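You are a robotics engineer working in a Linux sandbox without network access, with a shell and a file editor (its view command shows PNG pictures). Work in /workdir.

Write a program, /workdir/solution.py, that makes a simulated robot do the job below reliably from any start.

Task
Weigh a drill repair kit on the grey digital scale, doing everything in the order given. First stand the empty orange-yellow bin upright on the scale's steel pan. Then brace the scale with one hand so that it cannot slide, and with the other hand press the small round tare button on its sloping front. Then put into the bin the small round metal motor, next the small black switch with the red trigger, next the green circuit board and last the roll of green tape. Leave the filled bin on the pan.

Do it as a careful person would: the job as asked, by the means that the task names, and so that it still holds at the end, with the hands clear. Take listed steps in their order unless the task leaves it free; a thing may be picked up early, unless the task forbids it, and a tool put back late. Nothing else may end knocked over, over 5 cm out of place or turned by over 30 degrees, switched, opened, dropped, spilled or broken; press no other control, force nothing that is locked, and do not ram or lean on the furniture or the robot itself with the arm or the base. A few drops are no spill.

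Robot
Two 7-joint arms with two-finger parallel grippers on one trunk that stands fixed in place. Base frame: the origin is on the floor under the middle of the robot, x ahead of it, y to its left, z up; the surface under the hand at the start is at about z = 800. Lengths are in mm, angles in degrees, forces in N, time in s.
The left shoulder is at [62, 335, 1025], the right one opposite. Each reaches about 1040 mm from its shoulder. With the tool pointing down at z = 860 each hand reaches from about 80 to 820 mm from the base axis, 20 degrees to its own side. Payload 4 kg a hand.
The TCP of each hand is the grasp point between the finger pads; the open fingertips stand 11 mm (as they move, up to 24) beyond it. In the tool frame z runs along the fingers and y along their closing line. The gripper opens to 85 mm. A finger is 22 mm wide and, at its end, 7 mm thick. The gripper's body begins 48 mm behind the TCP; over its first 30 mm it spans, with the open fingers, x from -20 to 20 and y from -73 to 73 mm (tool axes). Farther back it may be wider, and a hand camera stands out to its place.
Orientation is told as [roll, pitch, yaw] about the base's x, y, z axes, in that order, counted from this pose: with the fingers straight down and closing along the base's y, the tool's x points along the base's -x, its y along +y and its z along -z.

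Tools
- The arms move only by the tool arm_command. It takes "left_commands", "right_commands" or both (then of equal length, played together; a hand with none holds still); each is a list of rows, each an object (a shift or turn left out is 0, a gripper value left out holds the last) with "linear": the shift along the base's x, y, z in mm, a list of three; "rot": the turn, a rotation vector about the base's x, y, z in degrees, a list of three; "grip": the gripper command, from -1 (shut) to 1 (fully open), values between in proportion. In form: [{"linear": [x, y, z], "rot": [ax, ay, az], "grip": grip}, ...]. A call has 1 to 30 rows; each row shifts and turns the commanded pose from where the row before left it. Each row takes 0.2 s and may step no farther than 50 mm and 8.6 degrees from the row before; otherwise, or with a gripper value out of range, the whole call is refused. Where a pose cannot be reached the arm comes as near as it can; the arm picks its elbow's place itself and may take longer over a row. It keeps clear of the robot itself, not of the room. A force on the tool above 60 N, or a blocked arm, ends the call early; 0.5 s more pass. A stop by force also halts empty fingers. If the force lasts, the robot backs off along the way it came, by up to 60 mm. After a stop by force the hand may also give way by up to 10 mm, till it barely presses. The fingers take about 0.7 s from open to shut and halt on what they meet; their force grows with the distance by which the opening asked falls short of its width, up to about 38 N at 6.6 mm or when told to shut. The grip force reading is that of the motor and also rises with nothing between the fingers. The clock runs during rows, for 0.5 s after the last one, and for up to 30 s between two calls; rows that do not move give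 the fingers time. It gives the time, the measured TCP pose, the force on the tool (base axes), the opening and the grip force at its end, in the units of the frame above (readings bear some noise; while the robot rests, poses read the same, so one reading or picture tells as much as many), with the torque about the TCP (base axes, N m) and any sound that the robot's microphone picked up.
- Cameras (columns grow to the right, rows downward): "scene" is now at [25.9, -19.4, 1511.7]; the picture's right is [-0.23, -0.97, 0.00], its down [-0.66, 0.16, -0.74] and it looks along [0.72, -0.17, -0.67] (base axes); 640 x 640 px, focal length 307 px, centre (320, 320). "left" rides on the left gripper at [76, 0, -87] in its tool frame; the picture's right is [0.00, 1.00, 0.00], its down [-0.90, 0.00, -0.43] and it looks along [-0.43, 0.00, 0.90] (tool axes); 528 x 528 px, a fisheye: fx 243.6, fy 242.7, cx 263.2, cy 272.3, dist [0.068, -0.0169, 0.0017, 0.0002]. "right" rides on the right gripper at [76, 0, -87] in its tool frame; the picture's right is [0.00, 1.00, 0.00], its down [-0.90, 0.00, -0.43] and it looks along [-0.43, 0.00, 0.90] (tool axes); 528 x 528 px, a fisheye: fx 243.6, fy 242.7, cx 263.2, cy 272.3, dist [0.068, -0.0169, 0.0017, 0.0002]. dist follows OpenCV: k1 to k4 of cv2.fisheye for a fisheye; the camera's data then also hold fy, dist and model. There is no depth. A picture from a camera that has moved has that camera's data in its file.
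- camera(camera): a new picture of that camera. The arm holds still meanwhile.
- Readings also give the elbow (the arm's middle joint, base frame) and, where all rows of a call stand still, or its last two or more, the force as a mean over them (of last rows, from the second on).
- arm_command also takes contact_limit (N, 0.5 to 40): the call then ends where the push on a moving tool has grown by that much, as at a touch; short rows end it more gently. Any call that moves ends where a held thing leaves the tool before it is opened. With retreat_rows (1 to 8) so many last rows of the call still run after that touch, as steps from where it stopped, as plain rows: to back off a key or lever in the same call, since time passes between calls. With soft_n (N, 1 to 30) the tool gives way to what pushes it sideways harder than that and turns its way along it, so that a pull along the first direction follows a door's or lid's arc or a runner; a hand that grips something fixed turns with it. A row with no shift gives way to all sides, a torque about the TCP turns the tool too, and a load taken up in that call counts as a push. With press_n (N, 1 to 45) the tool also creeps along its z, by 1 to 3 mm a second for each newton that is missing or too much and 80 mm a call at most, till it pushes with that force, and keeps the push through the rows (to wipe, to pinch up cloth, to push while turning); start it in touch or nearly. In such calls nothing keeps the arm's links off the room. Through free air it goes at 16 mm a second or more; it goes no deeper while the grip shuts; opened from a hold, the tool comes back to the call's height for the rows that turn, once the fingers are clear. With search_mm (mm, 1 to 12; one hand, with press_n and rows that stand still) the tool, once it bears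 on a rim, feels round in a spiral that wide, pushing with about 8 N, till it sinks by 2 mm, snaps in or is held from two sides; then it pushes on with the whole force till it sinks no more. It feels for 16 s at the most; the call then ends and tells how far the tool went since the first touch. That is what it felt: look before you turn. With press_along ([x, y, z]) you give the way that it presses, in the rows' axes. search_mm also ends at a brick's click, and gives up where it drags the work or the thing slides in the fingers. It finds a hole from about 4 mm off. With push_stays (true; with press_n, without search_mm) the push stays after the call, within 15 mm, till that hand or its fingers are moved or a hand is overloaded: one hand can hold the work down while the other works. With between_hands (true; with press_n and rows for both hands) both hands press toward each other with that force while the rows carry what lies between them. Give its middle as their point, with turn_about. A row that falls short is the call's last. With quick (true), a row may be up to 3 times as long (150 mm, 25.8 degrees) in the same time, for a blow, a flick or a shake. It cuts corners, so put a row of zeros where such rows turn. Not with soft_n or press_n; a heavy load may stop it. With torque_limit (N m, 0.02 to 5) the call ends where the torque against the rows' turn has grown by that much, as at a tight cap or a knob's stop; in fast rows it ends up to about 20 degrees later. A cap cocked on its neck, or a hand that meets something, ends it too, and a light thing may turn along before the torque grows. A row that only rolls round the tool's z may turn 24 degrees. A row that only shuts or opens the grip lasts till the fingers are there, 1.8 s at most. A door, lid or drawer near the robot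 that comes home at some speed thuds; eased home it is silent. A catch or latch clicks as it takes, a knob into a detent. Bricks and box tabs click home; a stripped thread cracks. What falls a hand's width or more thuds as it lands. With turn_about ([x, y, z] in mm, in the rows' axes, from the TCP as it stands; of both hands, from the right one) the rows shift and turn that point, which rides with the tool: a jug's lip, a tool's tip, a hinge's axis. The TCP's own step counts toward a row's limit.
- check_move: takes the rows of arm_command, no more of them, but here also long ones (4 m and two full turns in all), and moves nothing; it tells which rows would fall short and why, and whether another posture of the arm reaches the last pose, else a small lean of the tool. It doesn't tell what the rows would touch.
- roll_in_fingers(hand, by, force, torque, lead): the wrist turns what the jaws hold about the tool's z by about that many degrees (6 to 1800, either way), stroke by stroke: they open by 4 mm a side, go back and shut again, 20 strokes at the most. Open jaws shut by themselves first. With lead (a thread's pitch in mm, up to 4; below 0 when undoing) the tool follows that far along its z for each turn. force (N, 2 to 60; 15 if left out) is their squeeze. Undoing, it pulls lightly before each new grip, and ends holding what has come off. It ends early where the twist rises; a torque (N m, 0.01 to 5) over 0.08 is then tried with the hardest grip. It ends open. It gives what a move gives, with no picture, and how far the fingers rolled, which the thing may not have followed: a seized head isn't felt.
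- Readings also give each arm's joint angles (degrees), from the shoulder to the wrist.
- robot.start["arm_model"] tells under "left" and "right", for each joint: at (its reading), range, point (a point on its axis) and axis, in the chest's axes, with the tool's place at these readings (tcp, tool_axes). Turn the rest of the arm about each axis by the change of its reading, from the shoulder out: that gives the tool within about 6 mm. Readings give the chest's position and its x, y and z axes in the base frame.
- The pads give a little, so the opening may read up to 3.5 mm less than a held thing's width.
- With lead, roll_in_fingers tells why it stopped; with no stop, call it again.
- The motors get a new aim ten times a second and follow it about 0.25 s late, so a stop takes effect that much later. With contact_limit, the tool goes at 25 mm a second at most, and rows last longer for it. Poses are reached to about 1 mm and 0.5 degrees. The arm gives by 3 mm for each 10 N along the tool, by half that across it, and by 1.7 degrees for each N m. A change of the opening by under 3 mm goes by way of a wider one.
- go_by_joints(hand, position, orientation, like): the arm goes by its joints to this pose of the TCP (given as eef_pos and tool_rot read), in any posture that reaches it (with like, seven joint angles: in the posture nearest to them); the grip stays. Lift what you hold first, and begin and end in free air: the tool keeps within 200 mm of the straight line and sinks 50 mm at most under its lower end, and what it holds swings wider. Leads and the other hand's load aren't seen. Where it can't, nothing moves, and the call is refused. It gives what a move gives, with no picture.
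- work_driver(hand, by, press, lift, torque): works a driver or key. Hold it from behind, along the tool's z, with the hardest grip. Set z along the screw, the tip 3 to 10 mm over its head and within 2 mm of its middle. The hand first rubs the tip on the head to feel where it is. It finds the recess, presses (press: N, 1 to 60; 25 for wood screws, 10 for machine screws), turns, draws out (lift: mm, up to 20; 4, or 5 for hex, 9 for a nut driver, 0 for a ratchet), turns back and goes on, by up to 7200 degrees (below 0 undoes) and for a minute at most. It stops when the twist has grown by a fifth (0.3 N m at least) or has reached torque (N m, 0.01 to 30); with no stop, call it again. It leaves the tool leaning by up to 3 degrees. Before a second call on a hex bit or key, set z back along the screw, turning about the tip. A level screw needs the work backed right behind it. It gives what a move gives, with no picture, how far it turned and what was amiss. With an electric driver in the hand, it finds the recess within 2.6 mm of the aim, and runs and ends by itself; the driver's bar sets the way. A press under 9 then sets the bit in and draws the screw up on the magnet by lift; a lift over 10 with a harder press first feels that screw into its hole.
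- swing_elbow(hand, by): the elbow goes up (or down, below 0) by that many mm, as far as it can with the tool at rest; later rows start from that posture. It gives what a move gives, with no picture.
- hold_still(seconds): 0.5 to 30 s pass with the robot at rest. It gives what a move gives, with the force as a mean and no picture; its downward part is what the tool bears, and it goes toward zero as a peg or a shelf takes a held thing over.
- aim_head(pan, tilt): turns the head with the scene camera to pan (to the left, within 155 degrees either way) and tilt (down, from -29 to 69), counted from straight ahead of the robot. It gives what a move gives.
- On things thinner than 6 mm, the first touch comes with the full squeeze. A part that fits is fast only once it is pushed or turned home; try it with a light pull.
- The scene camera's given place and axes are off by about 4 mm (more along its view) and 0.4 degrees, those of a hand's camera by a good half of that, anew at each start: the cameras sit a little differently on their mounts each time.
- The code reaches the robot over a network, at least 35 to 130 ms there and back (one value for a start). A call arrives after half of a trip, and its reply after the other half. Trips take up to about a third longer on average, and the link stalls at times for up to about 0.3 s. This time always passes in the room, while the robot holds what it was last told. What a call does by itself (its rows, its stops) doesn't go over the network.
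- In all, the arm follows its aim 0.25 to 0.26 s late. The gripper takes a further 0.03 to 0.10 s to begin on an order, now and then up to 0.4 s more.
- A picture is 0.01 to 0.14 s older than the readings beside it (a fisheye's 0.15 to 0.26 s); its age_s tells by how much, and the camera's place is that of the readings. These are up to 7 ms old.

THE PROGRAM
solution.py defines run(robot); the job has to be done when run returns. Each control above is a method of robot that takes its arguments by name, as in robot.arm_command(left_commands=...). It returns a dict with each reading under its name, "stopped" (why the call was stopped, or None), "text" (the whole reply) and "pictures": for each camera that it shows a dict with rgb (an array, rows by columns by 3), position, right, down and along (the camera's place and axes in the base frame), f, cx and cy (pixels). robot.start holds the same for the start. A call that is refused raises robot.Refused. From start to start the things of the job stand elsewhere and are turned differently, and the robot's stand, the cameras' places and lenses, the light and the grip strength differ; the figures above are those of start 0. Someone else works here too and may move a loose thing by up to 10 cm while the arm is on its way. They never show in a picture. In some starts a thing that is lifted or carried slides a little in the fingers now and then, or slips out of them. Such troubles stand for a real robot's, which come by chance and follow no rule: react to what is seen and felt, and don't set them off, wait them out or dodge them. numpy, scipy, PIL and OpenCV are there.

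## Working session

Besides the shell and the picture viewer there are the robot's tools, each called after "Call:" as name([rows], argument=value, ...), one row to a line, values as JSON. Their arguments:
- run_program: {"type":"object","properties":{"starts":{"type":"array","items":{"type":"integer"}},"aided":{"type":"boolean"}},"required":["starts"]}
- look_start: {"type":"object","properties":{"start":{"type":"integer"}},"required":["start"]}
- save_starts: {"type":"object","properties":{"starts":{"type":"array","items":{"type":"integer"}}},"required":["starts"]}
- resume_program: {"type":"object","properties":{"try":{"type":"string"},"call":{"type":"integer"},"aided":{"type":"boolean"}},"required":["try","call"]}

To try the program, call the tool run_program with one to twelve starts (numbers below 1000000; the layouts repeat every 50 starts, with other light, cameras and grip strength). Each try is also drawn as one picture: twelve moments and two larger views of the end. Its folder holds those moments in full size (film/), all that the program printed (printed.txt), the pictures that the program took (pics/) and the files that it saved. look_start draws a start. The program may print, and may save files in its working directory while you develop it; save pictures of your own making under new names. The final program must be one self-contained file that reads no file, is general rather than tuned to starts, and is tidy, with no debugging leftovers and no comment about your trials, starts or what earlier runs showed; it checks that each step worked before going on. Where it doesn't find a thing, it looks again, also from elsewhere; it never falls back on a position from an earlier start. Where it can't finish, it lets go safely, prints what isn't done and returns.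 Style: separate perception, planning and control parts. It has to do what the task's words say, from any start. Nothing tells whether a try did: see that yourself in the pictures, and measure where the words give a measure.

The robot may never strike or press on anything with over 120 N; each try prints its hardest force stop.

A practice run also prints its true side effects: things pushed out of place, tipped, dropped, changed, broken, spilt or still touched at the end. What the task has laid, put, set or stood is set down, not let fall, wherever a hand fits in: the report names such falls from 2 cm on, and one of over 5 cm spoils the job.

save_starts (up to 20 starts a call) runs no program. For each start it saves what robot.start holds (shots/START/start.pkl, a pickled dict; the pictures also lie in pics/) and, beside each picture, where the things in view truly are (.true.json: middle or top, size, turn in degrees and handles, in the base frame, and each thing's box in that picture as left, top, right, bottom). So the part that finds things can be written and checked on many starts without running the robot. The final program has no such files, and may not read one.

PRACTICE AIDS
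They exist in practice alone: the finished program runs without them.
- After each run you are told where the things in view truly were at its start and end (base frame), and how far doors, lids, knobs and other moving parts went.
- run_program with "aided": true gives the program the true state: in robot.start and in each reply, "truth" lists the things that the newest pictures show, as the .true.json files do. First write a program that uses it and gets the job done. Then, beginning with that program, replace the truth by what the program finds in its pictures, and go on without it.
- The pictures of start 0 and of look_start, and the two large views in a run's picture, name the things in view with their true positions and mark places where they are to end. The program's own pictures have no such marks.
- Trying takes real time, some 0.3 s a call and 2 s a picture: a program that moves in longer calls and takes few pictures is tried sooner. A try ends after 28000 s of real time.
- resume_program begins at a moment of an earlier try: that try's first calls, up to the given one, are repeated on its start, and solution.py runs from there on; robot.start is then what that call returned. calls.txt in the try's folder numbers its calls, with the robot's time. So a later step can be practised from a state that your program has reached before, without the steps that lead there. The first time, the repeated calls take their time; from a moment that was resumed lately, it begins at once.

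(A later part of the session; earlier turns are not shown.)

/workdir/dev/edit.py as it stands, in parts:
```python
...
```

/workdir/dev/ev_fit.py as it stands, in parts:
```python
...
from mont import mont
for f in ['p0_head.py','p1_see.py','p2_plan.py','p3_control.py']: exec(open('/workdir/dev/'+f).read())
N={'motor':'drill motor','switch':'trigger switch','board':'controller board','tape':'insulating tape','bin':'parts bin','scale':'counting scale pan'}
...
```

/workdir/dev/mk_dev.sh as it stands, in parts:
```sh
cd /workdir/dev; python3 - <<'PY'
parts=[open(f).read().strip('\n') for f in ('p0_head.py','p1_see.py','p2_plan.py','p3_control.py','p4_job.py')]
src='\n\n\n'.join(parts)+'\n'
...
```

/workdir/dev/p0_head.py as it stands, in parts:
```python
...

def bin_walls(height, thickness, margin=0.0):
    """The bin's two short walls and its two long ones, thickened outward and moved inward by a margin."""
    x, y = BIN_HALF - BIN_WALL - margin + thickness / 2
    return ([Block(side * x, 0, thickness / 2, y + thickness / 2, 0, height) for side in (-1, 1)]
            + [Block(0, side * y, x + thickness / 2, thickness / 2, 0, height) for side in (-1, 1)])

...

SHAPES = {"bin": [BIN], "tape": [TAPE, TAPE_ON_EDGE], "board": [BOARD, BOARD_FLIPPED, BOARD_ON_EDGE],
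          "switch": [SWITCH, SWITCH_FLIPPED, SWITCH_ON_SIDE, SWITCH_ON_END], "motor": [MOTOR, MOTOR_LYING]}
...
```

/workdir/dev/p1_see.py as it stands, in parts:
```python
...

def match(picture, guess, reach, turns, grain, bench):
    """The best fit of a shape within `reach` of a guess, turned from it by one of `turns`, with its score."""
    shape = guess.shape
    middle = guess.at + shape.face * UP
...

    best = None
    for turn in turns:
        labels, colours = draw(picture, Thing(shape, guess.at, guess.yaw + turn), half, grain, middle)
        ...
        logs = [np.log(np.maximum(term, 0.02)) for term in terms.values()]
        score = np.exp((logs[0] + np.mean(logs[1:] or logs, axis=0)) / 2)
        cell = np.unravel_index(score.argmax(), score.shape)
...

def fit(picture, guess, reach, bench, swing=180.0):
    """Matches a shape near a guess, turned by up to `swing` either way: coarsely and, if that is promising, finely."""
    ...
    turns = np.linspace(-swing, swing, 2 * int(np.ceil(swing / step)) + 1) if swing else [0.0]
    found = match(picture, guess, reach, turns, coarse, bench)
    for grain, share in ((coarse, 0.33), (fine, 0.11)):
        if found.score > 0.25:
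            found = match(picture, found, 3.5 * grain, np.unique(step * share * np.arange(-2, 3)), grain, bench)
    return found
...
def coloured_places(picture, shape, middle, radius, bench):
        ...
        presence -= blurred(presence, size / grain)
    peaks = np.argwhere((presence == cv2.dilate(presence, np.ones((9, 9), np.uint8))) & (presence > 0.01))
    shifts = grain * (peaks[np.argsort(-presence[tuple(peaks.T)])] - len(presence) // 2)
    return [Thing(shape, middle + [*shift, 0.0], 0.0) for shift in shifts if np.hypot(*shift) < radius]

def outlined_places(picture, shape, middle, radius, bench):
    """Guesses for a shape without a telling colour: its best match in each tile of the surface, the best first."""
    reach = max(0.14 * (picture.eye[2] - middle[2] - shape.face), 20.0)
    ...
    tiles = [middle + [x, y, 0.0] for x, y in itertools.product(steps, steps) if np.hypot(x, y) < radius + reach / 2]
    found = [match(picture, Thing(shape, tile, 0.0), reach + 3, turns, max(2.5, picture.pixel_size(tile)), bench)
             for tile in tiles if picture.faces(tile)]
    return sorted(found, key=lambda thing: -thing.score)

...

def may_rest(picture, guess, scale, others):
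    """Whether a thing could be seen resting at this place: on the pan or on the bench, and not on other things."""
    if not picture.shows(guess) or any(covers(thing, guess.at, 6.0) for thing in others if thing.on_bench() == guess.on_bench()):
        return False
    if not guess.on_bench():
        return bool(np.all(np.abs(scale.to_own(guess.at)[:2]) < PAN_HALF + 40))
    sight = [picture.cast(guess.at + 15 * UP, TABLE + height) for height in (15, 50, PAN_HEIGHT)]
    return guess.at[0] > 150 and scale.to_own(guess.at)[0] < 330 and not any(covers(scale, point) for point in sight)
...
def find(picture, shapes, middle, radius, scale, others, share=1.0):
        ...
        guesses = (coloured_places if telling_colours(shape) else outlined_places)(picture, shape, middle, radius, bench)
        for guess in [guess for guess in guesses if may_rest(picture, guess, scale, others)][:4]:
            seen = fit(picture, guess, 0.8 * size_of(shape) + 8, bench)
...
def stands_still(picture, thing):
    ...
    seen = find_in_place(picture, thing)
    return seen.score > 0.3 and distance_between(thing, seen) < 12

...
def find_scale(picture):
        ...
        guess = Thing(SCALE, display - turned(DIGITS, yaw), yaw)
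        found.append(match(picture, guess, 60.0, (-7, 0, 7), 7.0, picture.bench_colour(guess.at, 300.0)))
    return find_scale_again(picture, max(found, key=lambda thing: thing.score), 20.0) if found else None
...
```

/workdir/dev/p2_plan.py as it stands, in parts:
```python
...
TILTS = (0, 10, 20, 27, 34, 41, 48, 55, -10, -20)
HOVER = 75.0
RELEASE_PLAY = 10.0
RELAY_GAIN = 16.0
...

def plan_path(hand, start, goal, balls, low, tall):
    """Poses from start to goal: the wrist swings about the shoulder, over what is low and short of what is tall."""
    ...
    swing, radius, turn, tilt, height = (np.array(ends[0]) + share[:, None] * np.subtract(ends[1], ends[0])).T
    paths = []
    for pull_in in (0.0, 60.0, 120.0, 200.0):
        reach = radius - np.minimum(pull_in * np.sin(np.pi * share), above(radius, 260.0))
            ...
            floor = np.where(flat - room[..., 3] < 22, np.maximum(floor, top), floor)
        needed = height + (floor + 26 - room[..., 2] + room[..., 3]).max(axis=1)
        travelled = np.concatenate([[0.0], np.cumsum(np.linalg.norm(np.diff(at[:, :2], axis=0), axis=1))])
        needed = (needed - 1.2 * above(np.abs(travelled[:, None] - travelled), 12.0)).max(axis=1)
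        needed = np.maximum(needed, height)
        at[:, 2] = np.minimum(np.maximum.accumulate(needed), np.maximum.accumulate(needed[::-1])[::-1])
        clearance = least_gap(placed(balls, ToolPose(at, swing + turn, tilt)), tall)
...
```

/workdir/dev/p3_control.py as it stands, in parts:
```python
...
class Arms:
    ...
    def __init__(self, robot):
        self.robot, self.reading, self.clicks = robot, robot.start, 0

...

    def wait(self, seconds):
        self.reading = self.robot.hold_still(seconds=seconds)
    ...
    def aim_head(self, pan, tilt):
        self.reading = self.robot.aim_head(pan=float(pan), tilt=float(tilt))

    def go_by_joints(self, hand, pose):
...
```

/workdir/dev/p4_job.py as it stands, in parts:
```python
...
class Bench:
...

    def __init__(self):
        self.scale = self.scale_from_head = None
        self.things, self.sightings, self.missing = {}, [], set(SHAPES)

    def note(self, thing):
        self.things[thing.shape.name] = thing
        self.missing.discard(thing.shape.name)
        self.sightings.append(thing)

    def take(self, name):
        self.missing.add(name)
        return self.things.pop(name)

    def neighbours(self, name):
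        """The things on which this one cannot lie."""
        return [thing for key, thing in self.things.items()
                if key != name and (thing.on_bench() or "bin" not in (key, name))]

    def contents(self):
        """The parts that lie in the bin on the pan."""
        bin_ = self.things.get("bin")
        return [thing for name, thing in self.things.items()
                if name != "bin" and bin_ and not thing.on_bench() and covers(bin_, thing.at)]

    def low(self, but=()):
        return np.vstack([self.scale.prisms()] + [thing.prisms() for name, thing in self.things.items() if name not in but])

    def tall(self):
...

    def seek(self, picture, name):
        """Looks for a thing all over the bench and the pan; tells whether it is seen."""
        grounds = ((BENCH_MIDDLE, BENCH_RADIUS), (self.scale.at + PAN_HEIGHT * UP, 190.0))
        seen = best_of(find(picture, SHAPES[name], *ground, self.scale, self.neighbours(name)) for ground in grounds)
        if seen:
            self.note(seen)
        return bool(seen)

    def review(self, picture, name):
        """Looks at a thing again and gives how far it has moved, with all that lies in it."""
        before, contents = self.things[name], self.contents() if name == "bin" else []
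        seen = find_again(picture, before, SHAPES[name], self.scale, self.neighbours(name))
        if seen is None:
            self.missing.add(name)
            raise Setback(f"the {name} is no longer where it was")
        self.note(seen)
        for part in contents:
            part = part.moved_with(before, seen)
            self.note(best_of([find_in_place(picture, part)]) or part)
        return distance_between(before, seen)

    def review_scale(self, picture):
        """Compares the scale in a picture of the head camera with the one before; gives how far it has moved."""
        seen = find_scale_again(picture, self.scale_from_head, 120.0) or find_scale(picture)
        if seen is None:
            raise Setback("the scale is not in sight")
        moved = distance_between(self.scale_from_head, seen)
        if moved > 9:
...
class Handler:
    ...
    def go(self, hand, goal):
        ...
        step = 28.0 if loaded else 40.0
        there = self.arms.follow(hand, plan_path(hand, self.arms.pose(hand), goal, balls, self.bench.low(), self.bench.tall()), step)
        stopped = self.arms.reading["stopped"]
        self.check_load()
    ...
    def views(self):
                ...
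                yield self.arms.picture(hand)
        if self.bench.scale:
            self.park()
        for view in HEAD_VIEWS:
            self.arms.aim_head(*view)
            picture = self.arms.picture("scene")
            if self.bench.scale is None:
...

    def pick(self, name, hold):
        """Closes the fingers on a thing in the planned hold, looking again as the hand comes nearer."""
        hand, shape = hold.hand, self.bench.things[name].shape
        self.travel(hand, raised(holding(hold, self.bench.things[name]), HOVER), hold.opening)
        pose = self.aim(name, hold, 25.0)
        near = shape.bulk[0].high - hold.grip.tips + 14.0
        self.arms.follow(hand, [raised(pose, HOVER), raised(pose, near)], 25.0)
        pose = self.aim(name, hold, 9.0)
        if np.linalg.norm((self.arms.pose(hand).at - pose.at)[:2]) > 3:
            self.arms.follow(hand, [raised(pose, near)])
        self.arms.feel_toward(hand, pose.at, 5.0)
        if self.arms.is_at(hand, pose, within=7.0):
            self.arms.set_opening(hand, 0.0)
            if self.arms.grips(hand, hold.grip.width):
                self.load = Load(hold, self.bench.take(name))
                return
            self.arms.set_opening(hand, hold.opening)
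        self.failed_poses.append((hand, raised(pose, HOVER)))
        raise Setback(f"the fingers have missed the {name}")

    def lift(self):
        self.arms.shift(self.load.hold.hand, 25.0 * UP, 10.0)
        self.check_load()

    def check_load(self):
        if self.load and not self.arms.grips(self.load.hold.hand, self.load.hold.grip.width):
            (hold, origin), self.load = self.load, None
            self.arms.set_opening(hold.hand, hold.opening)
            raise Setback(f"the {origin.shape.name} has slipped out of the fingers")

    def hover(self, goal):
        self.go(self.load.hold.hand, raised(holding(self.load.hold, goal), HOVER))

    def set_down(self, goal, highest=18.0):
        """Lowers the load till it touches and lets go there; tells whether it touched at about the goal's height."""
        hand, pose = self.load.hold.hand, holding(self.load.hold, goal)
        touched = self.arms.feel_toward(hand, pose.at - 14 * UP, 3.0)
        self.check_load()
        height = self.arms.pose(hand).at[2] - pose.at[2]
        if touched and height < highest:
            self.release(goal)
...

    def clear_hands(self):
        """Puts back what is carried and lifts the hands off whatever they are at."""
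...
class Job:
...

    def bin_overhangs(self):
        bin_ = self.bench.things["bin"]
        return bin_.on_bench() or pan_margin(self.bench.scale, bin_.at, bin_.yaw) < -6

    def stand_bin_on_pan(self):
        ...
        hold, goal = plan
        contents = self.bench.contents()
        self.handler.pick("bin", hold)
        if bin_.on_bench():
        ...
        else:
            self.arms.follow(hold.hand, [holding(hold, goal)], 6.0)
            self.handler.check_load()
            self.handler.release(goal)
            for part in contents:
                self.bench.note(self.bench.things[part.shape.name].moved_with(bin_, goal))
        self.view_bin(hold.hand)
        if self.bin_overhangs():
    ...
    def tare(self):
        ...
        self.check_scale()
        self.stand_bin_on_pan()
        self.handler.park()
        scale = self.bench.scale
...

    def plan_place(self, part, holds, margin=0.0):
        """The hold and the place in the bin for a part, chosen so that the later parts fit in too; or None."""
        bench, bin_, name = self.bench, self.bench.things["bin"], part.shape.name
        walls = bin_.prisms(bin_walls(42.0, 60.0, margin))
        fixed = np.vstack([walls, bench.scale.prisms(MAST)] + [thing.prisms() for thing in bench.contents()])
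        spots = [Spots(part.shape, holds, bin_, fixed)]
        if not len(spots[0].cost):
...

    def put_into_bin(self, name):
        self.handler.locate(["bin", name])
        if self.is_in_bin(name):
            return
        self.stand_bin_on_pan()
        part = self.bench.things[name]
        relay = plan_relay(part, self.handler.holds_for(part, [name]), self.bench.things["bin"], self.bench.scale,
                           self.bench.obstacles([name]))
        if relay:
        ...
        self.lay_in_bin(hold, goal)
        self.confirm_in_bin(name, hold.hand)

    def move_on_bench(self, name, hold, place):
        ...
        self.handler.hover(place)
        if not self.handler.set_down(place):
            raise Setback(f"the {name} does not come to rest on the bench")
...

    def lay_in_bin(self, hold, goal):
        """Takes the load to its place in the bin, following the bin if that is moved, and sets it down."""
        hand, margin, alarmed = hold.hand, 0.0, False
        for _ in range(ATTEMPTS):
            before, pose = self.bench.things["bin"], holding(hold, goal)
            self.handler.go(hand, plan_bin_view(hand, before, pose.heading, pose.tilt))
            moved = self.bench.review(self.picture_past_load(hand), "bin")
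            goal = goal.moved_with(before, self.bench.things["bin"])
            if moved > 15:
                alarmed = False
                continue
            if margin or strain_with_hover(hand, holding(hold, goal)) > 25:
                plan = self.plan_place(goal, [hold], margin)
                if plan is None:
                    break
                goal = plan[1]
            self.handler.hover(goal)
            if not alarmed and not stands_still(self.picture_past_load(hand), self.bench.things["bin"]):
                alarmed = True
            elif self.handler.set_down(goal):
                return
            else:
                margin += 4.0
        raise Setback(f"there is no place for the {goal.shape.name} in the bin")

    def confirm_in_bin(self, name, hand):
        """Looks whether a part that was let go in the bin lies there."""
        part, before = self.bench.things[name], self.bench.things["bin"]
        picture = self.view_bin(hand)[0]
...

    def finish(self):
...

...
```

View /workdir/dev/m0.png

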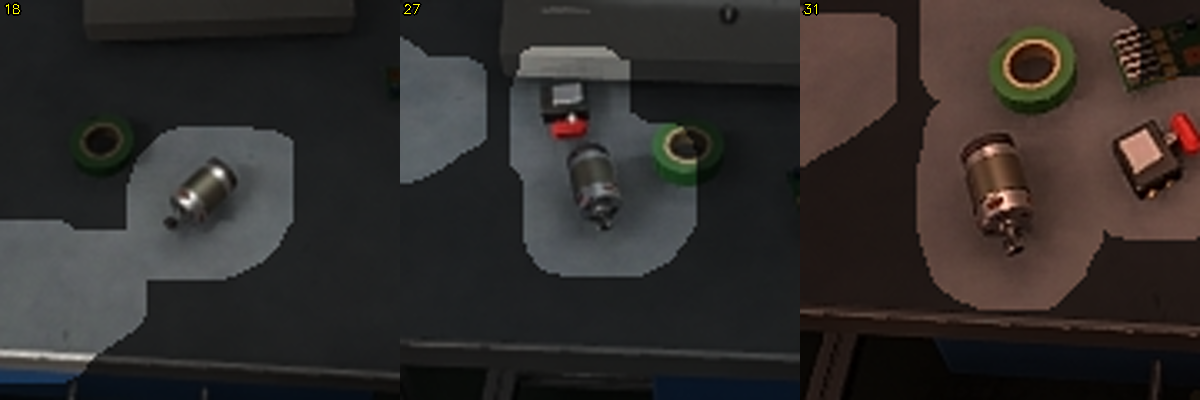

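```bash
cd /workdir && export OMP_NUM_THREADS=1 OPENBLAS_NUM_THREADS=1 && python3 - <<'E'
import sys; sys.path.insert(0,'/workdir/dev')
from edit import *
f='p1_see.py'
edit(f,[
('''def match(picture, guess, reach, turns, grain, bench):
    """The best fit of a shape within `reach` of a guess, turned from it by one of `turns`, with its score."""
''','''def peaks_of(values):
    """The cells of a map that stand out from their surroundings, the highest first."""
    peaks = np.argwhere(values == cv2.dilate(values, np.ones((9, 9), np.uint8)))
    return peaks[np.argsort(-values[tuple(peaks.T)])]


def matches(picture, guess, reach, turns, grain, bench):
    """The best few fits of a shape within `reach` of a guess, turned from it by one of `turns`, with their scores."""
'''),
('''    best = None
    for turn in turns:''','''    scores = []
    for turn in turns:'''),
(between(f,'        score = np.exp((logs[0]','def fit('),'''        scores.append(np.exp((logs[0] + np.mean(logs[1:] or logs, axis=0)) / 2))
    best, turn = np.max(scores, axis=0), np.take(turns, np.argmax(scores, axis=0))
    return [Thing(shape, guess.at + [grain * (i - count), grain * (j - count), 0.0], guess.yaw + turn[i, j], float(best[i, j]))
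            for i, j in peaks_of(best)[:5]]


'''),
('found = match(picture, guess, reach, turns, coarse, bench)','found = matches(picture, guess, reach, turns, coarse, bench)[0]'),
('found = match(picture, found, 3.5 * grain, np.unique(step * share * np.arange(-2, 3)), grain, bench)','found = matches(picture, found, 3.5 * grain, np.unique(step * share * np.arange(-2, 3)), grain, bench)[0]'),
(between(f,'    peaks = np.argwhere((presence','    return [Thing(shape, middle + [*shift'),'''    shifts = [grain * (peak - len(presence) // 2) for peak in peaks_of(presence)[:200] if presence[tuple(peak)] > 0.01]
'''),
('its best match in each tile of the surface, the best first','its matches all over the surface, the best first'),
(between(f,'    found = [match(picture, Thing(shape, tile','    return sorted(found'),'''    found = [thing for tile in tiles if picture.faces(tile) for thing in
             matches(picture, Thing(shape, tile, 0.0), reach + 3, turns, max(2.5, picture.pixel_size(tile)), bench)]
'''),
('found.append(match(picture, guess, 60.0, (-7, 0, 7), 7.0, picture.bench_colour(guess.at, 300.0)))','found += matches(picture, guess, 60.0, (-7, 0, 7), 7.0, picture.bench_colour(guess.at, 300.0))'),
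(between(f,'def may_rest','    if not guess.on_bench():'),'''def may_rest(picture, guess, scale, others):
    """Whether a thing could be seen resting at this place on the pan or the bench, where nothing like it is known."""
    colours = telling_colours(guess.shape)
    alike = [thing for thing in others if not colours or colours & telling_colours(thing.shape)]
    if not picture.shows(guess) or any(covers(thing, guess.at, 6.0) for thing in alike if thing.on_bench() == guess.on_bench()):
        return False
'''),
('''        for guess in [guess for guess in guesses if may_rest(picture, guess, scale, others)][:4]:''','''        for guess in itertools.islice((guess for guess in guesses if may_rest(picture, guess, scale, others)), 4):'''),
])
E
(python3 dev/ev_chg.py 0 > dev/a.txt &  python3 dev/ev_chg.py 1 > dev/b.txt; wait); sort dev/a.txt dev/b.txt | tr -d "'"
```

```text
17 board 0 chg,hand,scene [0:0.56@3, 0:0.57@2, 0:0.56@3] false [-, 2:0.37@449, 1:0.29@207, -, -] 12
17 motor 0 chg,hand,scene [0:0.66@4, 0:0.66@2, 0:0.66@4] false [-, -, -, 1:0.25@379, 1:0.36@367] 41
17 switch 0 chg,hand,scene [0:0.67@4, 0:0.67@2, 0:0.68@4] false [0:0.67@4, 0:0.67@2, 0:0.68@4, -, -] 5
17 tape 180 chg,hand,scene [0:0.66@4, 0:0.69@2, 0:0.65@3] false [-, 1:0.25@240, 1:0.23@467, -, -] 3
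18 board 0 chg,hand,scene [0:0.49@3, 0:0.59@2, 0:0.49@3] false [2:0.39@596, -, 2:0.38@404, -, -] 16
18 motor 90 chg,hand,scene [1:0.43@2, -, -] false [-, -, -, 1:0.25@374, 1:0.40@445] 39
18 switch 180 chg,hand,scene [1:0.62@1, 1:0.63@2, 1:0.62@1] false [1:0.62@1, 1:0.63@2, 1:0.62@1, -, -] 8
18 tape 180 chg,hand,scene [0:0.67@5, 0:0.68@4, 0:0.67@5] false [1:0.41@428, 1:0.24@451, 1:0.29@283, -, -] 4
22 board 0 chg,hand,scene [-, 0:0.49@2, -] false [-, 2:0.29@236, 2:0.35@354, -, -] 15
22 board 0 chg,hand,scene [0:0.48@6, 0:0.57@2, 0:0.44@6] false [-, -, 2:0.36@602, -, -] 12
22 motor 0 chg,hand,scene [0:0.59@3, 0:0.70@3, 0:0.59@3] false [-, -, -, 1:0.28@204, 1:0.35@426] 41
22 switch 23 chg,hand,scene [1:0.37@46, 0:0.43@2, -] false [1:0.37@46, 0:0.43@2, 1:0.38@46, -, -] 15
22 tape 90 chg,hand,scene [1:0.53@2, -, 1:0.53@2] false [-, 1:0.24@409, 1:0.32@270, -, -] 5
27 board 147 chg,hand,scene [1:0.35@17, -, 2:0.43@354] false [-, 2:0.36@338, 2:0.43@354, -, -] 26
27 motor 90 chg,hand,scene [1:0.47@8, -, -] false [1:0.28@250, -, -, -, 1:0.36@400] 51
27 switch 180 chg,hand,scene [1:0.54@11, -, 1:0.54@11] false [1:0.54@11, -, 1:0.54@11, -, -] 13
27 tape 0 chg,hand,scene [0:0.66@9, 0:0.69@2, 0:0.66@9] false [1:0.34@710, 1:0.40@325, 1:0.37@288, -, -] 3
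31 board 0 chg,hand,scene [0:0.50@7, 0:0.62@3, 0:0.50@7] false [-, -, 2:0.25@663, -, 0:0.23@219] 10
31 motor 90 chg,hand,scene [1:0.43@4, -, -] false [-, -, -, 1:0.29@392, 1:0.35@521] 53
31 switch 180 chg,hand,scene [1:0.66@9, 1:0.67@3, 1:0.66@9] false [1:0.66@9, 1:0.67@3, 1:0.66@9, -, -] 8
31 tape 0 chg,hand,scene [0:0.68@8, 0:0.68@3, 0:0.68@8] false [-, 1:0.20@527, 0:0.18@688, -, 0:0.17@170] 3
37 board 0 chg,hand,scene [0:0.47@5, 0:0.60@1, 0:0.47@5] false [-, 2:0.30@248, 2:0.38@451, -, -] 13
37 motor 0 chg,hand,scene [0:0.64@4, 0:0.64@2, 0:0.64@4] false [-, -, -, -, 1:0.37@563] 22
37 switch 90 chg,hand,scene [2:0.65@3, 2:0.61@2, 2:0.65@3] false [2:0.65@3, 2:0.61@2, 2:0.65@3, -, -] 9
37 tape 57 chg,hand,scene [0:0.54@13, -, 0:0.54@13] false [1:0.41@684, -, 1:0.35@367, -, -] 4
```

```bash
cd /workdir && grep -h "stand_bin_on_pan.*lift\|stand_bin_on_pan/pick/set_opening" runs/00[789]*/log.txt | grep -o "op [0-9.]*" | sort | uniq -c; python3 - <<'E'
import sys; sys.path.insert(0,'/workdir/dev')
from edit import *
edit('p0_head.py',[
('''def bin_walls(height, thickness, margin=0.0):
    """The bin's two short walls and its two long ones, thickened outward and moved inward by a margin."""
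    x, y = BIN_HALF - BIN_WALL - margin + thickness / 2
''','''def bin_walls(height, thickness):
    """The bin's two short walls and its two long ones, thickened outward."""
    x, y = BIN_HALF - BIN_WALL + thickness / 2
'''),
('SHAPES = {"bin"','# The shapes of each thing; the first is the one in which it is laid out.\nSHAPES = {"bin"'),
])
edit('p1_see.py',[
('seen.score > 0.3 and distance_between(thing, seen) < 12','seen.score > 0.45 and distance_between(thing, seen) < 7'),
])
edit('p2_plan.py',[
('HOVER = 75.0\n','HOVER, BIN_HOVER = 75.0, 95.0\n'),
('def plan_path(hand, start, goal, balls, low, tall):','def plan_path(hand, start, goal, balls, low, tall, keep_low):'),
('''    paths = []
''','''    if keep_low:
        height[1:-1] = height.min()
    paths = []
'''),
('''        needed = height + (floor + 26 - room[..., 2] + room[..., 3]).max(axis=1)
''','''        needed = height + above(floor + 26, room[..., 2] - room[..., 3]).max(axis=1)
'''),
('''        needed = np.maximum(needed, height)
''',''),
])
edit('p3_control.py',[
('self.robot, self.reading, self.clicks = robot, robot.start, 0','self.robot, self.reading, self.clicks, self.head = robot, robot.start, 0, None'),
('''        self.reading = self.robot.aim_head(pan=float(pan), tilt=float(tilt))
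''','''        if self.head != (pan, tilt):
            self.reading, self.head = self.robot.aim_head(pan=pan, tilt=tilt), (pan, tilt)
'''),
('''    def wait(self''','''    def has_lost_load(self, hand):
        return self.opening(hand) < 1.1 or "left the tool" in (self.reading["stopped"] or "")

    def wait(self'''),
])
f='p4_job.py'
edit(f,[
(between(f,'    def __init__(self):\n        self.scale = self.scale_from_head','    def neighbours'),'''    def __init__(self):
        self.scale = self.scale_from_head = None
        self.things, self.sightings, self.first_views = {}, [], {}
        self.missing, self.fallen = set(SHAPES), set()

    def note(self, thing):
        """Takes down a thing's place; what lies in the bin goes with it."""
        name = thing.shape.name
        for part in self.contents() if name == "bin" else ():
            self.things[part.shape.name] = part.moved_with(self.things[name], thing)
        self.things[name] = thing
        self.missing.discard(name)
        self.sightings.append(thing)

    def take(self, name):
        self.missing.add(name)
        return self.things.pop(name)

    def lose(self, name):
        """Takes down that a thing has to be sought and may have tumbled."""
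        self.missing.add(name)
        self.fallen.add(name)

    def shapes(self, name):
        return SHAPES[name] if name in self.fallen else SHAPES[name][:1]

'''),
(between(f,'    def seek(self','    def review_scale'),'''    def seek(self, picture, name):
        """Looks for a thing all over the bench and the pan; tells whether it is seen.

        Clutter is easily taken for a tumbled thing, so on the bench that is sought only where something has changed.
        """
        shapes, share = (SHAPES[name], LENIENT) if picture.only_changes else (SHAPES[name][:1], 1.0)
        others, pan = self.neighbours(name), self.scale.at + PAN_HEIGHT * UP
        seen = best_of([find(picture, shapes, BENCH_MIDDLE, BENCH_RADIUS, self.scale, others, share),
                        find(picture, self.shapes(name), pan, 190.0, self.scale, others)], share)
        if seen:
            self.note(turned_least(seen, self.things.get(name, seen)))
            self.fallen |= {name} if picture.only_changes else set()
        return bool(seen)

    def review(self, picture, name):
        """Looks at a thing again, and at all that lies in it; gives how far it has moved."""
        before, share = self.things[name], LENIENT if name in self.fallen else 1.0
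        seen = find_again(picture, before, self.shapes(name), self.scale, self.neighbours(name), share)
        if seen is None:
            self.missing.add(name)
            raise Setback(f"the {name} is no longer where it was")
        self.note(seen)
        for part in self.contents() if name == "bin" else ():
            self.note(best_of([find_in_place(picture, part)]) or part)
        return distance_between(before, seen)

'''),
('''        there = self.arms.follow(hand, plan_path(hand, self.arms.pose(hand), goal, balls, self.bench.low(), self.bench.tall()), step)
''','''        path = plan_path(hand, self.arms.pose(hand), goal, balls, self.bench.low(), self.bench.tall(), keep_low=loaded)
        there = self.arms.follow(hand, path, step)
'''),
('''            if self.bench.scale:
                yield picture
''','''            if self.bench.scale:
                if self.bench.first_views.setdefault(view, picture) is not picture:
                    yield picture.changes_since(self.bench.first_views[view])
                yield picture
'''),
(between(f,'    def pick(self','    def clear_hands'),'''    def pick(self, name, hold):
        """Closes the fingers on a thing in the planned hold, looking again as the hand comes nearer."""
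        hand, shape, fallen = hold.hand, self.bench.things[name].shape, name in self.bench.fallen
        self.travel(hand, raised(holding(hold, self.bench.things[name]), HOVER), hold.opening)
        pose = self.aim(name, hold, 25.0)
        near = HOVER if fallen else shape.bulk[0].high - hold.grip.tips + 14.0
        self.arms.follow(hand, [raised(pose, HOVER), raised(pose, near)], 25.0)
        pose = self.aim(name, hold, 9.0)
        if np.linalg.norm((self.arms.pose(hand).at - pose.at)[:2]) > 3:
            self.arms.follow(hand, [raised(pose, near)])
        self.arms.feel_toward(hand, pose.at, 5.0)
        if self.arms.is_at(hand, pose, within=7.0):
            self.arms.set_opening(hand, 0.0)
            if self.arms.grips(hand, hold.grip.width) or (fallen and shape is not BIN and self.arms.opening(hand) > 8):
                self.load = Load(hold, self.bench.take(name))
                return
            self.arms.set_opening(hand, hold.opening)
        self.failed_poses.append((hand, raised(pose, HOVER)))
        self.bench.lose(name)
        raise Setback(f"the fingers have missed the {name}")

    def lift(self):
        self.arms.shift(self.load.hold.hand, 35.0 * UP, 12.0)
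        self.check_load()

    def check_load(self):
        if self.load and self.arms.has_lost_load(self.load.hold.hand):
            (hold, origin), self.load = self.load, None
            self.arms.set_opening(hold.hand, hold.opening)
            self.bench.lose(origin.shape.name)
            raise Setback(f"the {origin.shape.name} has slipped out of the fingers")

    def hover(self, goal, height=HOVER):
        self.go(self.load.hold.hand, raised(holding(self.load.hold, goal), height))

    def set_down(self, goal, highest):
        """Lowers the load till it touches and lets go there; tells whether that was low enough over the goal."""
        hand, pose = self.load.hold.hand, holding(self.load.hold, goal)
        touched = self.arms.feel_toward(hand, pose.at - 14 * UP, 3.0)
        self.check_load()
        height = self.arms.pose(hand).at[2] - pose.at[2]
        if touched and height < highest:
            self.release(goal)
            return True
        self.arms.shift(hand, max(HOVER - height, 20.0) * UP)
        self.check_load()
        return False

    def release(self, place):
        hand, self.load = self.load.hold.hand, None
        self.arms.set_opening(hand, self.arms.opening(hand) + (24.0 if place.shape is BIN else RELEASE_PLAY))
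        self.arms.shift(hand, HOVER * UP)
        self.bench.note(place)

'''),
('''    def bin_overhangs(self):
        bin_ = self.bench.things["bin"]
        return bin_.on_bench() or pan_margin(self.bench.scale, bin_.at, bin_.yaw) < -6
''','''    def bin_overhangs(self, by=6.0):
        bin_ = self.bench.things["bin"]
        return bin_.on_bench() or pan_margin(self.bench.scale, bin_.at, bin_.yaw) < -by
'''),
('''        contents = self.bench.contents()
        self.handler.pick("bin", hold)''','''        self.handler.pick("bin", hold)'''),
('''            self.arms.follow(hold.hand, [holding(hold, goal)], 6.0)
            self.handler.check_load()
            self.handler.release(goal)
            for part in contents:
                self.bench.note(self.bench.things[part.shape.name].moved_with(bin_, goal))
''','''            self.bench.note(self.handler.load.origin)
            self.arms.follow(hold.hand, [holding(hold, goal)], 6.0)
            self.handler.check_load()
            self.handler.release(goal)
'''),
('def plan_place(self, part, holds, margin=0.0):','def plan_place(self, part, holds, blocked=()):'),
('''        walls = bin_.prisms(bin_walls(42.0, 60.0, margin))
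        fixed = np.vstack([walls, bench.scale.prisms(MAST)] + [thing.prisms() for thing in bench.contents()])
''','''        fixed = np.vstack([bin_.prisms(bin_walls(42.0, 60.0)), bench.scale.prisms(MAST)]
                          + [thing.prisms() for thing in (*bench.contents(), *blocked)])
'''),
(between(f,'    def put_into_bin','        self.stand_bin_on_pan()\n        part ='),'''    def put_into_bin(self, name):
        self.handler.locate(["bin"])
        if name in self.bench.missing or self.is_in_bin(name):
            hand = min(HANDS, key=lambda hand: np.linalg.norm(self.arms.pose(hand).at - self.bench.things["bin"].at))
            if self.look_in_bin(name, hand):
                return
        self.handler.locate([name])
'''),
('''        self.confirm_in_bin(name, hold.hand)
''','''        if not self.look_in_bin(name, hold.hand):
            raise Setback(f"the {name} is not seen in the bin")
'''),
('if not self.handler.set_down(place):','if not self.handler.set_down(place, highest=18.0):'),
(between(f,'    def lay_in_bin','def run(robot)'),'''    def lay_in_bin(self, hold, goal):
        """Takes the load to its place in the bin, or to another if the bin is moved or the place is blocked."""
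        hand, blocked, moved = hold.hand, [], np.inf
        for _ in range(ATTEMPTS):
            self.handler.hover(goal, BIN_HOVER)
            if moved < 12 or stands_still(self.picture_past_load(hand), self.bench.things["bin"]):
                if self.handler.set_down(goal, highest=26.0 if blocked else 14.0):
                    return
                blocked.append(goal)
            moved = self.view_bin(hand)[1]
            blocked = blocked if moved < 12 else []
            plan = None if self.bin_overhangs(by=30.0) else self.plan_place(goal, [hold], blocked)
            if plan is None:
                break
            goal = plan[1]
        raise Setback(f"there is no place for the {goal.shape.name} in the bin")

    def look_in_bin(self, name, hand):
        """Whether a part is seen in the bin from close by."""
        self.handler.park([other(hand)])
        picture = self.view_bin(hand)[0]
        bin_, others = self.bench.things["bin"], [thing for thing in self.bench.contents() if thing.shape.name != name]
        seen = best_of([find_in_place(picture, self.bench.take(name))]) if self.is_in_bin(name) else None
        patch = None if seen else find_newcomer(picture, bin_, others)
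        if patch is not None:
            seen = find(picture, SHAPES[name], patch, 40.0, self.bench.scale, others, LENIENT) or Thing(SHAPES[name][0], patch, 0.0)
        if seen:
            self.bench.note(seen)
        return self.is_in_bin(name)

    def finish(self):
        """Leaves the filled bin wholly on the pan, with the hands clear."""
        self.stand_bin_on_pan()
        self.handler.park()
        if self.bench.review(self.arms.picture("scene"), "bin") > 20 and self.bin_overhangs():
            raise Setback("the bin has been moved over the pan's edge")


'''),
])
E
sed -i 's/def _setdown(self,goal,\*\*kw):/def _setdown(self,goal,**kw):/' dev/spy.py; bash dev/mk_dev.sh
```

```text
      4 op 2.6
      5 op 2.7
      3 op 2.8
      5 op 2.9
      1 op 3.0
      2 op 3.1
built
```

```bash
cd /workdir && python3 - <<'E'
import sys; sys.path.insert(0,'/workdir/dev')
from edit import *
f='p4_job.py'
edit(f,[
(between(f,'    def put_into_bin','        self.stand_bin_on_pan()\n        part ='),'''    def put_into_bin(self, name):
        self.handler.locate(["bin"])
        over_bin = any(covers(self.bench.things["bin"], self.arms.pose(hand).at, 80.0) for hand in HANDS)
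        if name not in self.bench.things and over_bin and self.look_in_bin(name):
            return
        self.handler.locate([name])
        if not self.is_in_bin(name):
            self.carry_to_bin(name)
        if not self.look_in_bin(name):
            raise Setback(f"the {name} is not seen in the bin")

    def carry_to_bin(self, name):
'''),
('''        if not self.look_in_bin(name, hold.hand):
            raise Setback(f"the {name} is not seen in the bin")
''',''),
('''    def look_in_bin(self, name, hand):
        """Whether a part is seen in the bin from close by."""
''','''    def look_in_bin(self, name):
        """Whether the nearer hand sees a part in the bin from close by."""
        hand = min(HANDS, key=lambda hand: np.linalg.norm(self.arms.pose(hand).at - self.bench.things["bin"].at))
'''),
])
E
bash dev/mk_dev.sh; cat > dev/x_slip.py <<'E'

_DROP=set(_WHICH); _go=Handler.go
def _dropping_go(self,hand,goal):
    name=self.load and self.load.hold.hand==hand and self.load.origin.shape.name
    if name in _DROP and goal.at[2]>960:
        _DROP.discard(name); A=self.arms; cmd=A.command
        rng=np.random.default_rng(int(abs(goal.at[0]*71+goal.at[1]*13))+_SEED); share=rng.uniform(*_RANGE)
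        def cut(h,rows,**kw):
            del A.command
            k=max(1,int(share*len(rows))); rows=[dict(r) for r in rows[:k+2]]
            rows[min(k,len(rows)-1)]['grip']=min(1.0,2*(A.opening(h)+(40 if name=='bin' else 20))/85-1)
            cmd(h,rows); A.wait(1.0); z=A.pose(h).at; A.set_opening(h,0.0); A.wait(1.0); A.picture(h); t=_TRUE[name]
            print('  drop',name,round(share,2),'hand',np.round(self.bench.scale.to_own(z)).astype(int),'->',np.round(self.bench.scale.to_own(t['centre'])).astype(int),'t',t['tilt'])
            return False
        A.command=cut
    return _go(self,hand,goal)
Handler.go=_dropping_go
E
cat > dev/mk_slip.sh <<'E'
bash /workdir/dev/mk_dev.sh; echo "_WHICH=$1; _RANGE=$2; _SEED=${3:-0}" >> /workdir/solution.py; cat /workdir/dev/x_slip.py >> /workdir/solution.py; python3 -m py_compile /workdir/solution.py
E
```

```text
built
```

Call:
run_program(starts=[24,33,41,46,48,36], aided=true)

```text
start 24: the program ran to its end; ended at 270 s after 129 calls; force stops 0; side effects: none; picture: runs/011_start24/film.png
truly, at the start (base frame, mm): parts bin middle [975.0, -137.0, 825.0], turned 45.0 degrees; counting scale pan top [839.0, 152.0, 905.0], turned -45.0 degrees; counting scale middle [824.0, 138.0, 1010.0], turned -45.0 degrees; counting scale tare button middle [765.0, -6.0, 864.0], slid to -0.0 (shut 0.0, open 2.0); drill motor middle [577.0, 181.0, 828.0], turned -171.0 degrees; trigger switch middle [418.0, -26.0, 809.0], turned 111.0 degrees; controller board middle [716.0, -179.0, 809.0], turned 3.0 degrees; insulating tape middle [587.0, -195.0, 809.0], turned -100.0 degrees; motor pinion middle [577.0, 181.0, 872.0], slid to 0.0 (shut 0.0, open 6.0); switch trigger middle [403.0, 4.0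, 809.0], slid to -0.0 (shut 0.0, open 7.0)
truly, at the end (base frame, mm): parts bin middle [965.0, -121.0, 825.0], turned 49.0 degrees; counting scale pan top [839.0, 152.0, 905.0], turned -45.0 degrees; counting scale middle [824.0, 138.0, 1010.0], turned -45.0 degrees; counting scale tare button middle [765.0, -6.0, 864.0], slid to -0.0 (shut 0.0, open 2.0); drill motor middle [577.0, 181.0, 828.0], turned -171.0 degrees; trigger switch middle [418.0, -26.0, 809.0], turned 111.0 degrees; controller board middle [716.0, -179.0, 809.0], turned 3.0 degrees; insulating tape middle [587.0, -195.0, 809.0], turned -100.0 degrees
truly, parts that move: counting scale tare button slides from 0 (shut) to 2 (open) mm: -0 at the start, -0 to -0 on the way, -0 at the end; motor pinion slides from 0 (shut) to 6 (open) mm: 0 at the start, 0 to 0 on the way, 0 at the end; switch trigger slides from 0 (shut) to 7 (open) mm: -0 at the start, -0 to -0 on the way, -0 at the end; crib counter first drawer slides from 0 (shut) to 320 (open) mm: 0 at the start, 0 to 0 on the way, 0 at the end; third left small parts cabinet drawer slides from 0 (shut) to 125 (open) mm: 0 at the start, 0 to 0 on the way, 0 at the end; second left small parts cabinet drawer slides from 0 (shut) to 125 (open) mm: 0 at the start, 0 to 0 on the way, 0 at the end; bottom left small parts cabinet drawer slides from 0 (shut) to 125 (open) mm: 0 at the start, 0 to 0 on the way, 0 at the end; top left small parts cabinet drawer slides from 0 (shut) to 125 (open) mm: 0 at the start, 0 to 0 on the way, 0 at the end
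17 the scale is not in sight
32 the scale is not in sight
47 the scale is not in sight
62 the scale is not in sight
77 the scale is not in sight
93 the scale is not in sight
108 the scale is not in sight
123 the scale is not in sight
Stopped because the scale is not in sight. Not done: stand the bin on the pan; tare the scale; put the motor into the bin; put the switch into the bin; put the board into the bin; put the tape into the bin; leave the filled bin wholly on the pan.

start 33: the program ran to its end; ended at 324 s after 130 calls; force stops 0; side effects: none; picture: runs/011_start33/film.png
truly, at the start (base frame, mm): parts bin middle [528.0, -314.0, 825.0], turned -107.0 degrees; counting scale pan top [934.0, 30.0, 905.0], turned -85.0 degrees; counting scale middle [914.0, 28.0, 1010.0], turned -85.0 degrees; counting scale tare button middle [776.0, -43.0, 864.0], slid to -0.0 (shut 0.0, open 2.0); drill motor middle [687.0, 299.0, 828.0], turned -141.0 degrees; trigger switch middle [459.0, 13.0, 809.0], turned -102.0 degrees; controller board middle [648.0, -148.0, 809.0], turned -169.0 degrees; insulating tape middle [631.0, 77.0, 809.0], turned 91.0 degrees; switch trigger middle [455.0, -20.0, 809.0], slid to -0.0 (shut 0.0, open 7.0)
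truly, at the end (base frame, mm): parts bin middle [927.0, 42.0, 930.0], turned 71.0 degrees; counting scale pan top [934.0, 30.0, 905.0], turned -85.0 degrees; counting scale middle [914.0, 28.0, 1010.0], turned -85.0 degrees; counting scale tare button middle [776.0, -43.0, 864.0], slid to -0.0 (shut 0.0, open 2.0); drill motor middle [974.0, 60.0, 936.0], turned 107.0 degrees; trigger switch middle [945.0, 96.0, 917.0], turned 3.0 degrees; controller board middle [896.0, 50.0, 917.0], turned 161.0 degrees; insulating tape middle [927.0, -15.0, 917.0], turned -10.0 degrees
truly, parts that move: counting scale tare button slides from 0 (shut) to 2 (open) mm: -0 at the start, -0 to 2 on the way, -0 at the end; switch trigger slides from 0 (shut) to 7 (open) mm: -0 at the start, -0 to -0 on the way, -0 at the end; crib counter first drawer slides from 0 (shut) to 320 (open) mm: 0 at the start, 0 to 0 on the way, 0 at the end; motor pinion slides from 0 (shut) to 6 (open) mm: 0 at the start, 0 to 0 on the way, 0 at the end; third left small parts cabinet drawer slides from 0 (shut) to 125 (open) mm: 0 at the start, 0 to 0 on the way, 0 at the end; second left small parts cabinet drawer slides from 0 (shut) to 125 (open) mm: 0 at the start, 0 to 0 on the way, 0 at the end; bottom left small parts cabinet drawer slides from 0 (shut) to 125 (open) mm: 0 at the start, 0 to 0 on the way, -0 at the end; top left small parts cabinet drawer slides from 0 (shut) to 125 (open) mm: 0 at the start, 0 to 0 on the way, 0 at the end
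14 the bin is not where it was seen

start 41: the program ran to its end; ended at 257 s after 105 calls; force stops 0; side effects: none; picture: runs/011_start41/film.png
truly, at the start (base frame, mm): parts bin middle [973.0, -26.0, 825.0], turned -60.0 degrees; counting scale pan top [795.0, 236.0, 905.0], turned -45.0 degrees; counting scale middle [781.0, 222.0, 1010.0], turned -45.0 degrees; counting scale tare button middle [722.0, 78.0, 864.0], slid to -0.0 (shut 0.0, open 2.0); drill motor middle [445.0, 20.0, 828.0], turned -41.0 degrees; trigger switch middle [513.0, 46.0, 809.0], turned -63.0 degrees; controller board middle [707.0, -128.0, 809.0], turned -1.0 degrees; insulating tape middle [639.0, 37.0, 809.0], turned -57.0 degrees; motor pinion middle [445.0, 20.0, 872.0], slid to 0.0 (shut 0.0, open 6.0); switch trigger middle [530.0, 18.0, 809.0], slid to -0.0 (shut 0.0, open 7.0)
truly, at the end (base frame, mm): parts bin middle [774.0, 234.0, 930.0], turned -45.0 degrees; counting scale pan top [795.0, 236.0, 905.0], turned -45.0 degrees; counting scale middle [781.0, 222.0, 1010.0], turned -45.0 degrees; counting scale tare button middle [722.0, 78.0, 864.0], slid to -0.0 (shut 0.0, open 2.0); drill motor middle [770.0, 305.0, 936.0], turned 82.0 degrees; trigger switch middle [794.0, 248.0, 917.0], turned 45.0 degrees; controller board middle [808.0, 191.0, 917.0], turned 21.0 degrees; insulating tape middle [729.0, 256.0, 917.0], turned -75.0 degrees
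truly, parts that move: counting scale tare button slides from 0 (shut) to 2 (open) mm: -0 at the start, -0 to 2 on the way, -0 at the end; motor pinion slides from 0 (shut) to 6 (open) mm: 0 at the start, 0 to 0 on the way, 0 at the end; switch trigger slides from 0 (shut) to 7 (open) mm: -0 at the start, -0 to -0 on the way, -0 at the end; crib counter first drawer slides from 0 (shut) to 320 (open) mm: 0 at the start, 0 to 0 on the way, 0 at the end; third left small parts cabinet drawer slides from 0 (shut) to 125 (open) mm: 0 at the start, 0 to 0 on the way, 0 at the end; second left small parts cabinet drawer slides from 0 (shut) to 125 (open) mm: 0 at the start, 0 to 0 on the way, 0 at the end; bottom left small parts cabinet drawer slides from 0 (shut) to 125 (open) mm: 0 at the start, 0 to 0 on the way, 0 at the end; third second small parts cabinet drawer slides from 0 (shut) to 125 (open) mm: 0 at the start, 0 to 0 on the way, 0 at the end

start 46: the program ran to its end; ended at 260 s after 110 calls; force stops 0; side effects: none; picture: runs/011_start46/film.png
truly, at the start (base frame, mm): parts bin middle [964.0, -85.0, 825.0], turned -52.0 degrees; counting scale pan top [711.0, 279.0, 905.0], turned -45.0 degrees; counting scale middle [697.0, 265.0, 1010.0], turned -45.0 degrees; counting scale tare button middle [638.0, 121.0, 864.0], slid to -0.0 (shut 0.0, open 2.0); drill motor middle [346.0, 101.0, 828.0], turned 26.0 degrees; trigger switch middle [417.0, 139.0, 809.0], turned 35.0 degrees; controller board middle [656.0, -115.0, 809.0], turned 87.0 degrees; insulating tape middle [562.0, 11.0, 809.0], turned 168.0 degrees; motor pinion middle [346.0, 101.0, 872.0], slid to 0.0 (shut 0.0, open 6.0); switch trigger middle [442.0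, 160.0, 809.0], slid to -0.0 (shut 0.0, open 7.0)
truly, at the end (base frame, mm): parts bin middle [713.0, 282.0, 930.0], turned -31.0 degrees; counting scale pan top [711.0, 279.0, 905.0], turned -45.0 degrees; counting scale middle [697.0, 265.0, 1010.0], turned -45.0 degrees; counting scale tare button middle [638.0, 121.0, 864.0], slid to -0.0 (shut 0.0, open 2.0); drill motor middle [687.0, 346.0, 936.0], turned -170.0 degrees; trigger switch middle [743.0, 228.0, 917.0], turned 37.0 degrees; controller board middle [731.0, 295.0, 917.0], turned 127.0 degrees; insulating tape middle [666.0, 278.0, 917.0], turned -157.0 degrees; motor pinion middle [687.0, 346.0, 980.0], slid to 0.0 (shut 0.0, open 6.0)
truly, parts that move: counting scale tare button slides from 0 (shut) to 2 (open) mm: -0 at the start, -0 to 2 on the way, -0 at the end; motor pinion slides from 0 (shut) to 6 (open) mm: 0 at the start, 0 to 0 on the way, 0 at the end; switch trigger slides from 0 (shut) to 7 (open) mm: -0 at the start, -0 to -0 on the way, -0 at the end; third left small parts cabinet drawer slides from 0 (shut) to 125 (open) mm: 0 at the start, 0 to 0 on the way, 0 at the end; bottom left small parts cabinet drawer slides from 0 (shut) to 125 (open) mm: 0 at the start, 0 to 0 on the way, 0 at the end; crib counter first drawer slides from 0 (shut) to 320 (open) mm: 0 at the start, 0 to 0 on the way, 0 at the end; third second small parts cabinet drawer slides from 0 (shut) to 125 (open) mm: 0 at the start, 0 to 0 on the way, 0 at the end; bottom second small parts cabinet drawer slides from 0 (shut) to 125 (open) mm: 0 at the start, 0 to 0 on the way, 0 at the end
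12 the bin is not where it was seen

start 48: the program ran to its end; ended at 286 s after 128 calls; force stops 0; side effects: none; picture: runs/011_start48/film.png
truly, at the start (base frame, mm): parts bin middle [553.0, -242.0, 825.0], turned 99.0 degrees; counting scale pan top [758.0, 166.0, 905.0], turned -104.0 degrees; counting scale middle [739.0, 171.0, 1010.0], turned -104.0 degrees; counting scale tare button middle [585.0, 148.0, 864.0], slid to -0.0 (shut 0.0, open 2.0); drill motor middle [561.0, 437.0, 828.0], turned 62.0 degrees; trigger switch middle [427.0, 400.0, 809.0], turned -128.0 degrees; controller board middle [377.0, -295.0, 809.0], turned 17.0 degrees; insulating tape middle [458.0, 116.0, 809.0], turned 56.0 degrees; motor pinion middle [561.0, 437.0, 872.0], slid to 0.0 (shut 0.0, open 6.0); switch trigger middle [409.0, 372.0, 809.0], slid to -0.0 (shut 0.0, open 7.0); crib counter first drawer middle [488.0, 50.0, 696.0], slid to 0.0 (shut 0.0, open 320.0)
truly, at the end (base frame, mm): parts bin middle [752.0, 172.0, 930.0], turned 81.0 degrees; counting scale pan top [758.0, 166.0, 905.0], turned -104.0 degrees; counting scale middle [739.0, 171.0, 1010.0], turned -104.0 degrees; counting scale tare button middle [585.0, 148.0, 864.0], slid to -0.0 (shut 0.0, open 2.0); drill motor middle [791.0, 213.0, 936.0], turned -8.0 degrees; trigger switch middle [734.0, 165.0, 917.0], turned -166.0 degrees; controller board middle [734.0, 224.0, 917.0], turned -9.0 degrees; insulating tape middle [761.0, 114.0, 917.0], turned 67.0 degrees
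truly, parts that move: counting scale tare button slides from 0 (shut) to 2 (open) mm: -0 at the start, -0 to 2 on the way, -0 at the end; motor pinion slides from 0 (shut) to 6 (open) mm: 0 at the start, 0 to 0 on the way, 0 at the end; switch trigger slides from 0 (shut) to 7 (open) mm: -0 at the start, -0 to -0 on the way, -0 at the end; crib counter first drawer slides from 0 (shut) to 320 (open) mm: 0 at the start, 0 to 0 on the way, 0 at the end; third left small parts cabinet drawer slides from 0 (shut) to 125 (open) mm: 0 at the start, 0 to 0 on the way, 0 at the end; second left small parts cabinet drawer slides from 0 (shut) to 125 (open) mm: 0 at the start, 0 to 0 on the way, 0 at the end; bottom left small parts cabinet drawer slides from 0 (shut) to 125 (open) mm: 0 at the start, 0 to 0 on the way, 0 at the end
64 the switch is not where it was seen

start 36: the program ran to its end; ended at 333 s after 130 calls; force stops 0; side effects: none; picture: runs/011_start36/film.png
truly, at the start (base frame, mm): parts bin middle [672.0, -356.0, 825.0], turned -60.0 degrees; counting scale pan top [858.0, 62.0, 905.0], turned -94.0 degrees; counting scale middle [838.0, 64.0, 1010.0], turned -94.0 degrees; counting scale tare button middle [691.0, 14.0, 864.0], slid to -0.0 (shut 0.0, open 2.0); drill motor middle [414.0, 194.0, 828.0], turned -177.0 degrees; trigger switch middle [480.0, 321.0, 809.0], turned 121.0 degrees; controller board middle [502.0, -354.0, 809.0], turned 156.0 degrees; insulating tape middle [420.0, -50.0, 809.0], turned 62.0 degrees; motor pinion middle [414.0, 194.0, 872.0], slid to 0.0 (shut 0.0, open 6.0)
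truly, at the end (base frame, mm): parts bin middle [840.0, 68.0, 930.0], turned -94.0 degrees; counting scale pan top [858.0, 62.0, 905.0], turned -94.0 degrees; counting scale middle [838.0, 64.0, 1010.0], turned -94.0 degrees; counting scale tare button middle [691.0, 14.0, 864.0], slid to -0.0 (shut 0.0, open 2.0); drill motor middle [878.0, 54.0, 936.0], turned 112.0 degrees; trigger switch middle [860.0, 120.0, 917.0], turned 19.0 degrees; controller board middle [845.0, 10.0, 917.0], turned -27.0 degrees; insulating tape middle [813.0, 95.0, 917.0], turned 149.0 degrees
truly, parts that move: counting scale tare button slides from 0 (shut) to 2 (open) mm: -0 at the start, -0 to 2 on the way, -0 at the end; motor pinion slides from 0 (shut) to 6 (open) mm: 0 at the start, 0 to 0 on the way, 0 at the end; switch trigger slides from 0 (shut) to 7 (open) mm: -0 at the start, -0 to -0 on the way, -0 at the end; crib counter first drawer slides from 0 (shut) to 320 (open) mm: 0 at the start, 0 to 0 on the way, 0 at the end; third second small parts cabinet drawer slides from 0 (shut) to 125 (open) mm: 0 at the start, 0 to 0 on the way, 0 at the end; second second small parts cabinet drawer slides from 0 (shut) to 125 (open) mm: 0 at the start, 0 to 0 on the way, 0 at the end; bottom second small parts cabinet drawer slides from 0 (shut) to 125 (open) mm: 0 at the start, 0 to 0 on the way, 0 at the end; third left small parts cabinet drawer slides from 0 (shut) to 125 (open) mm: 0 at the start, 0 to 0 on the way, 0 at the end
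51 the motor is not where it was seen
```

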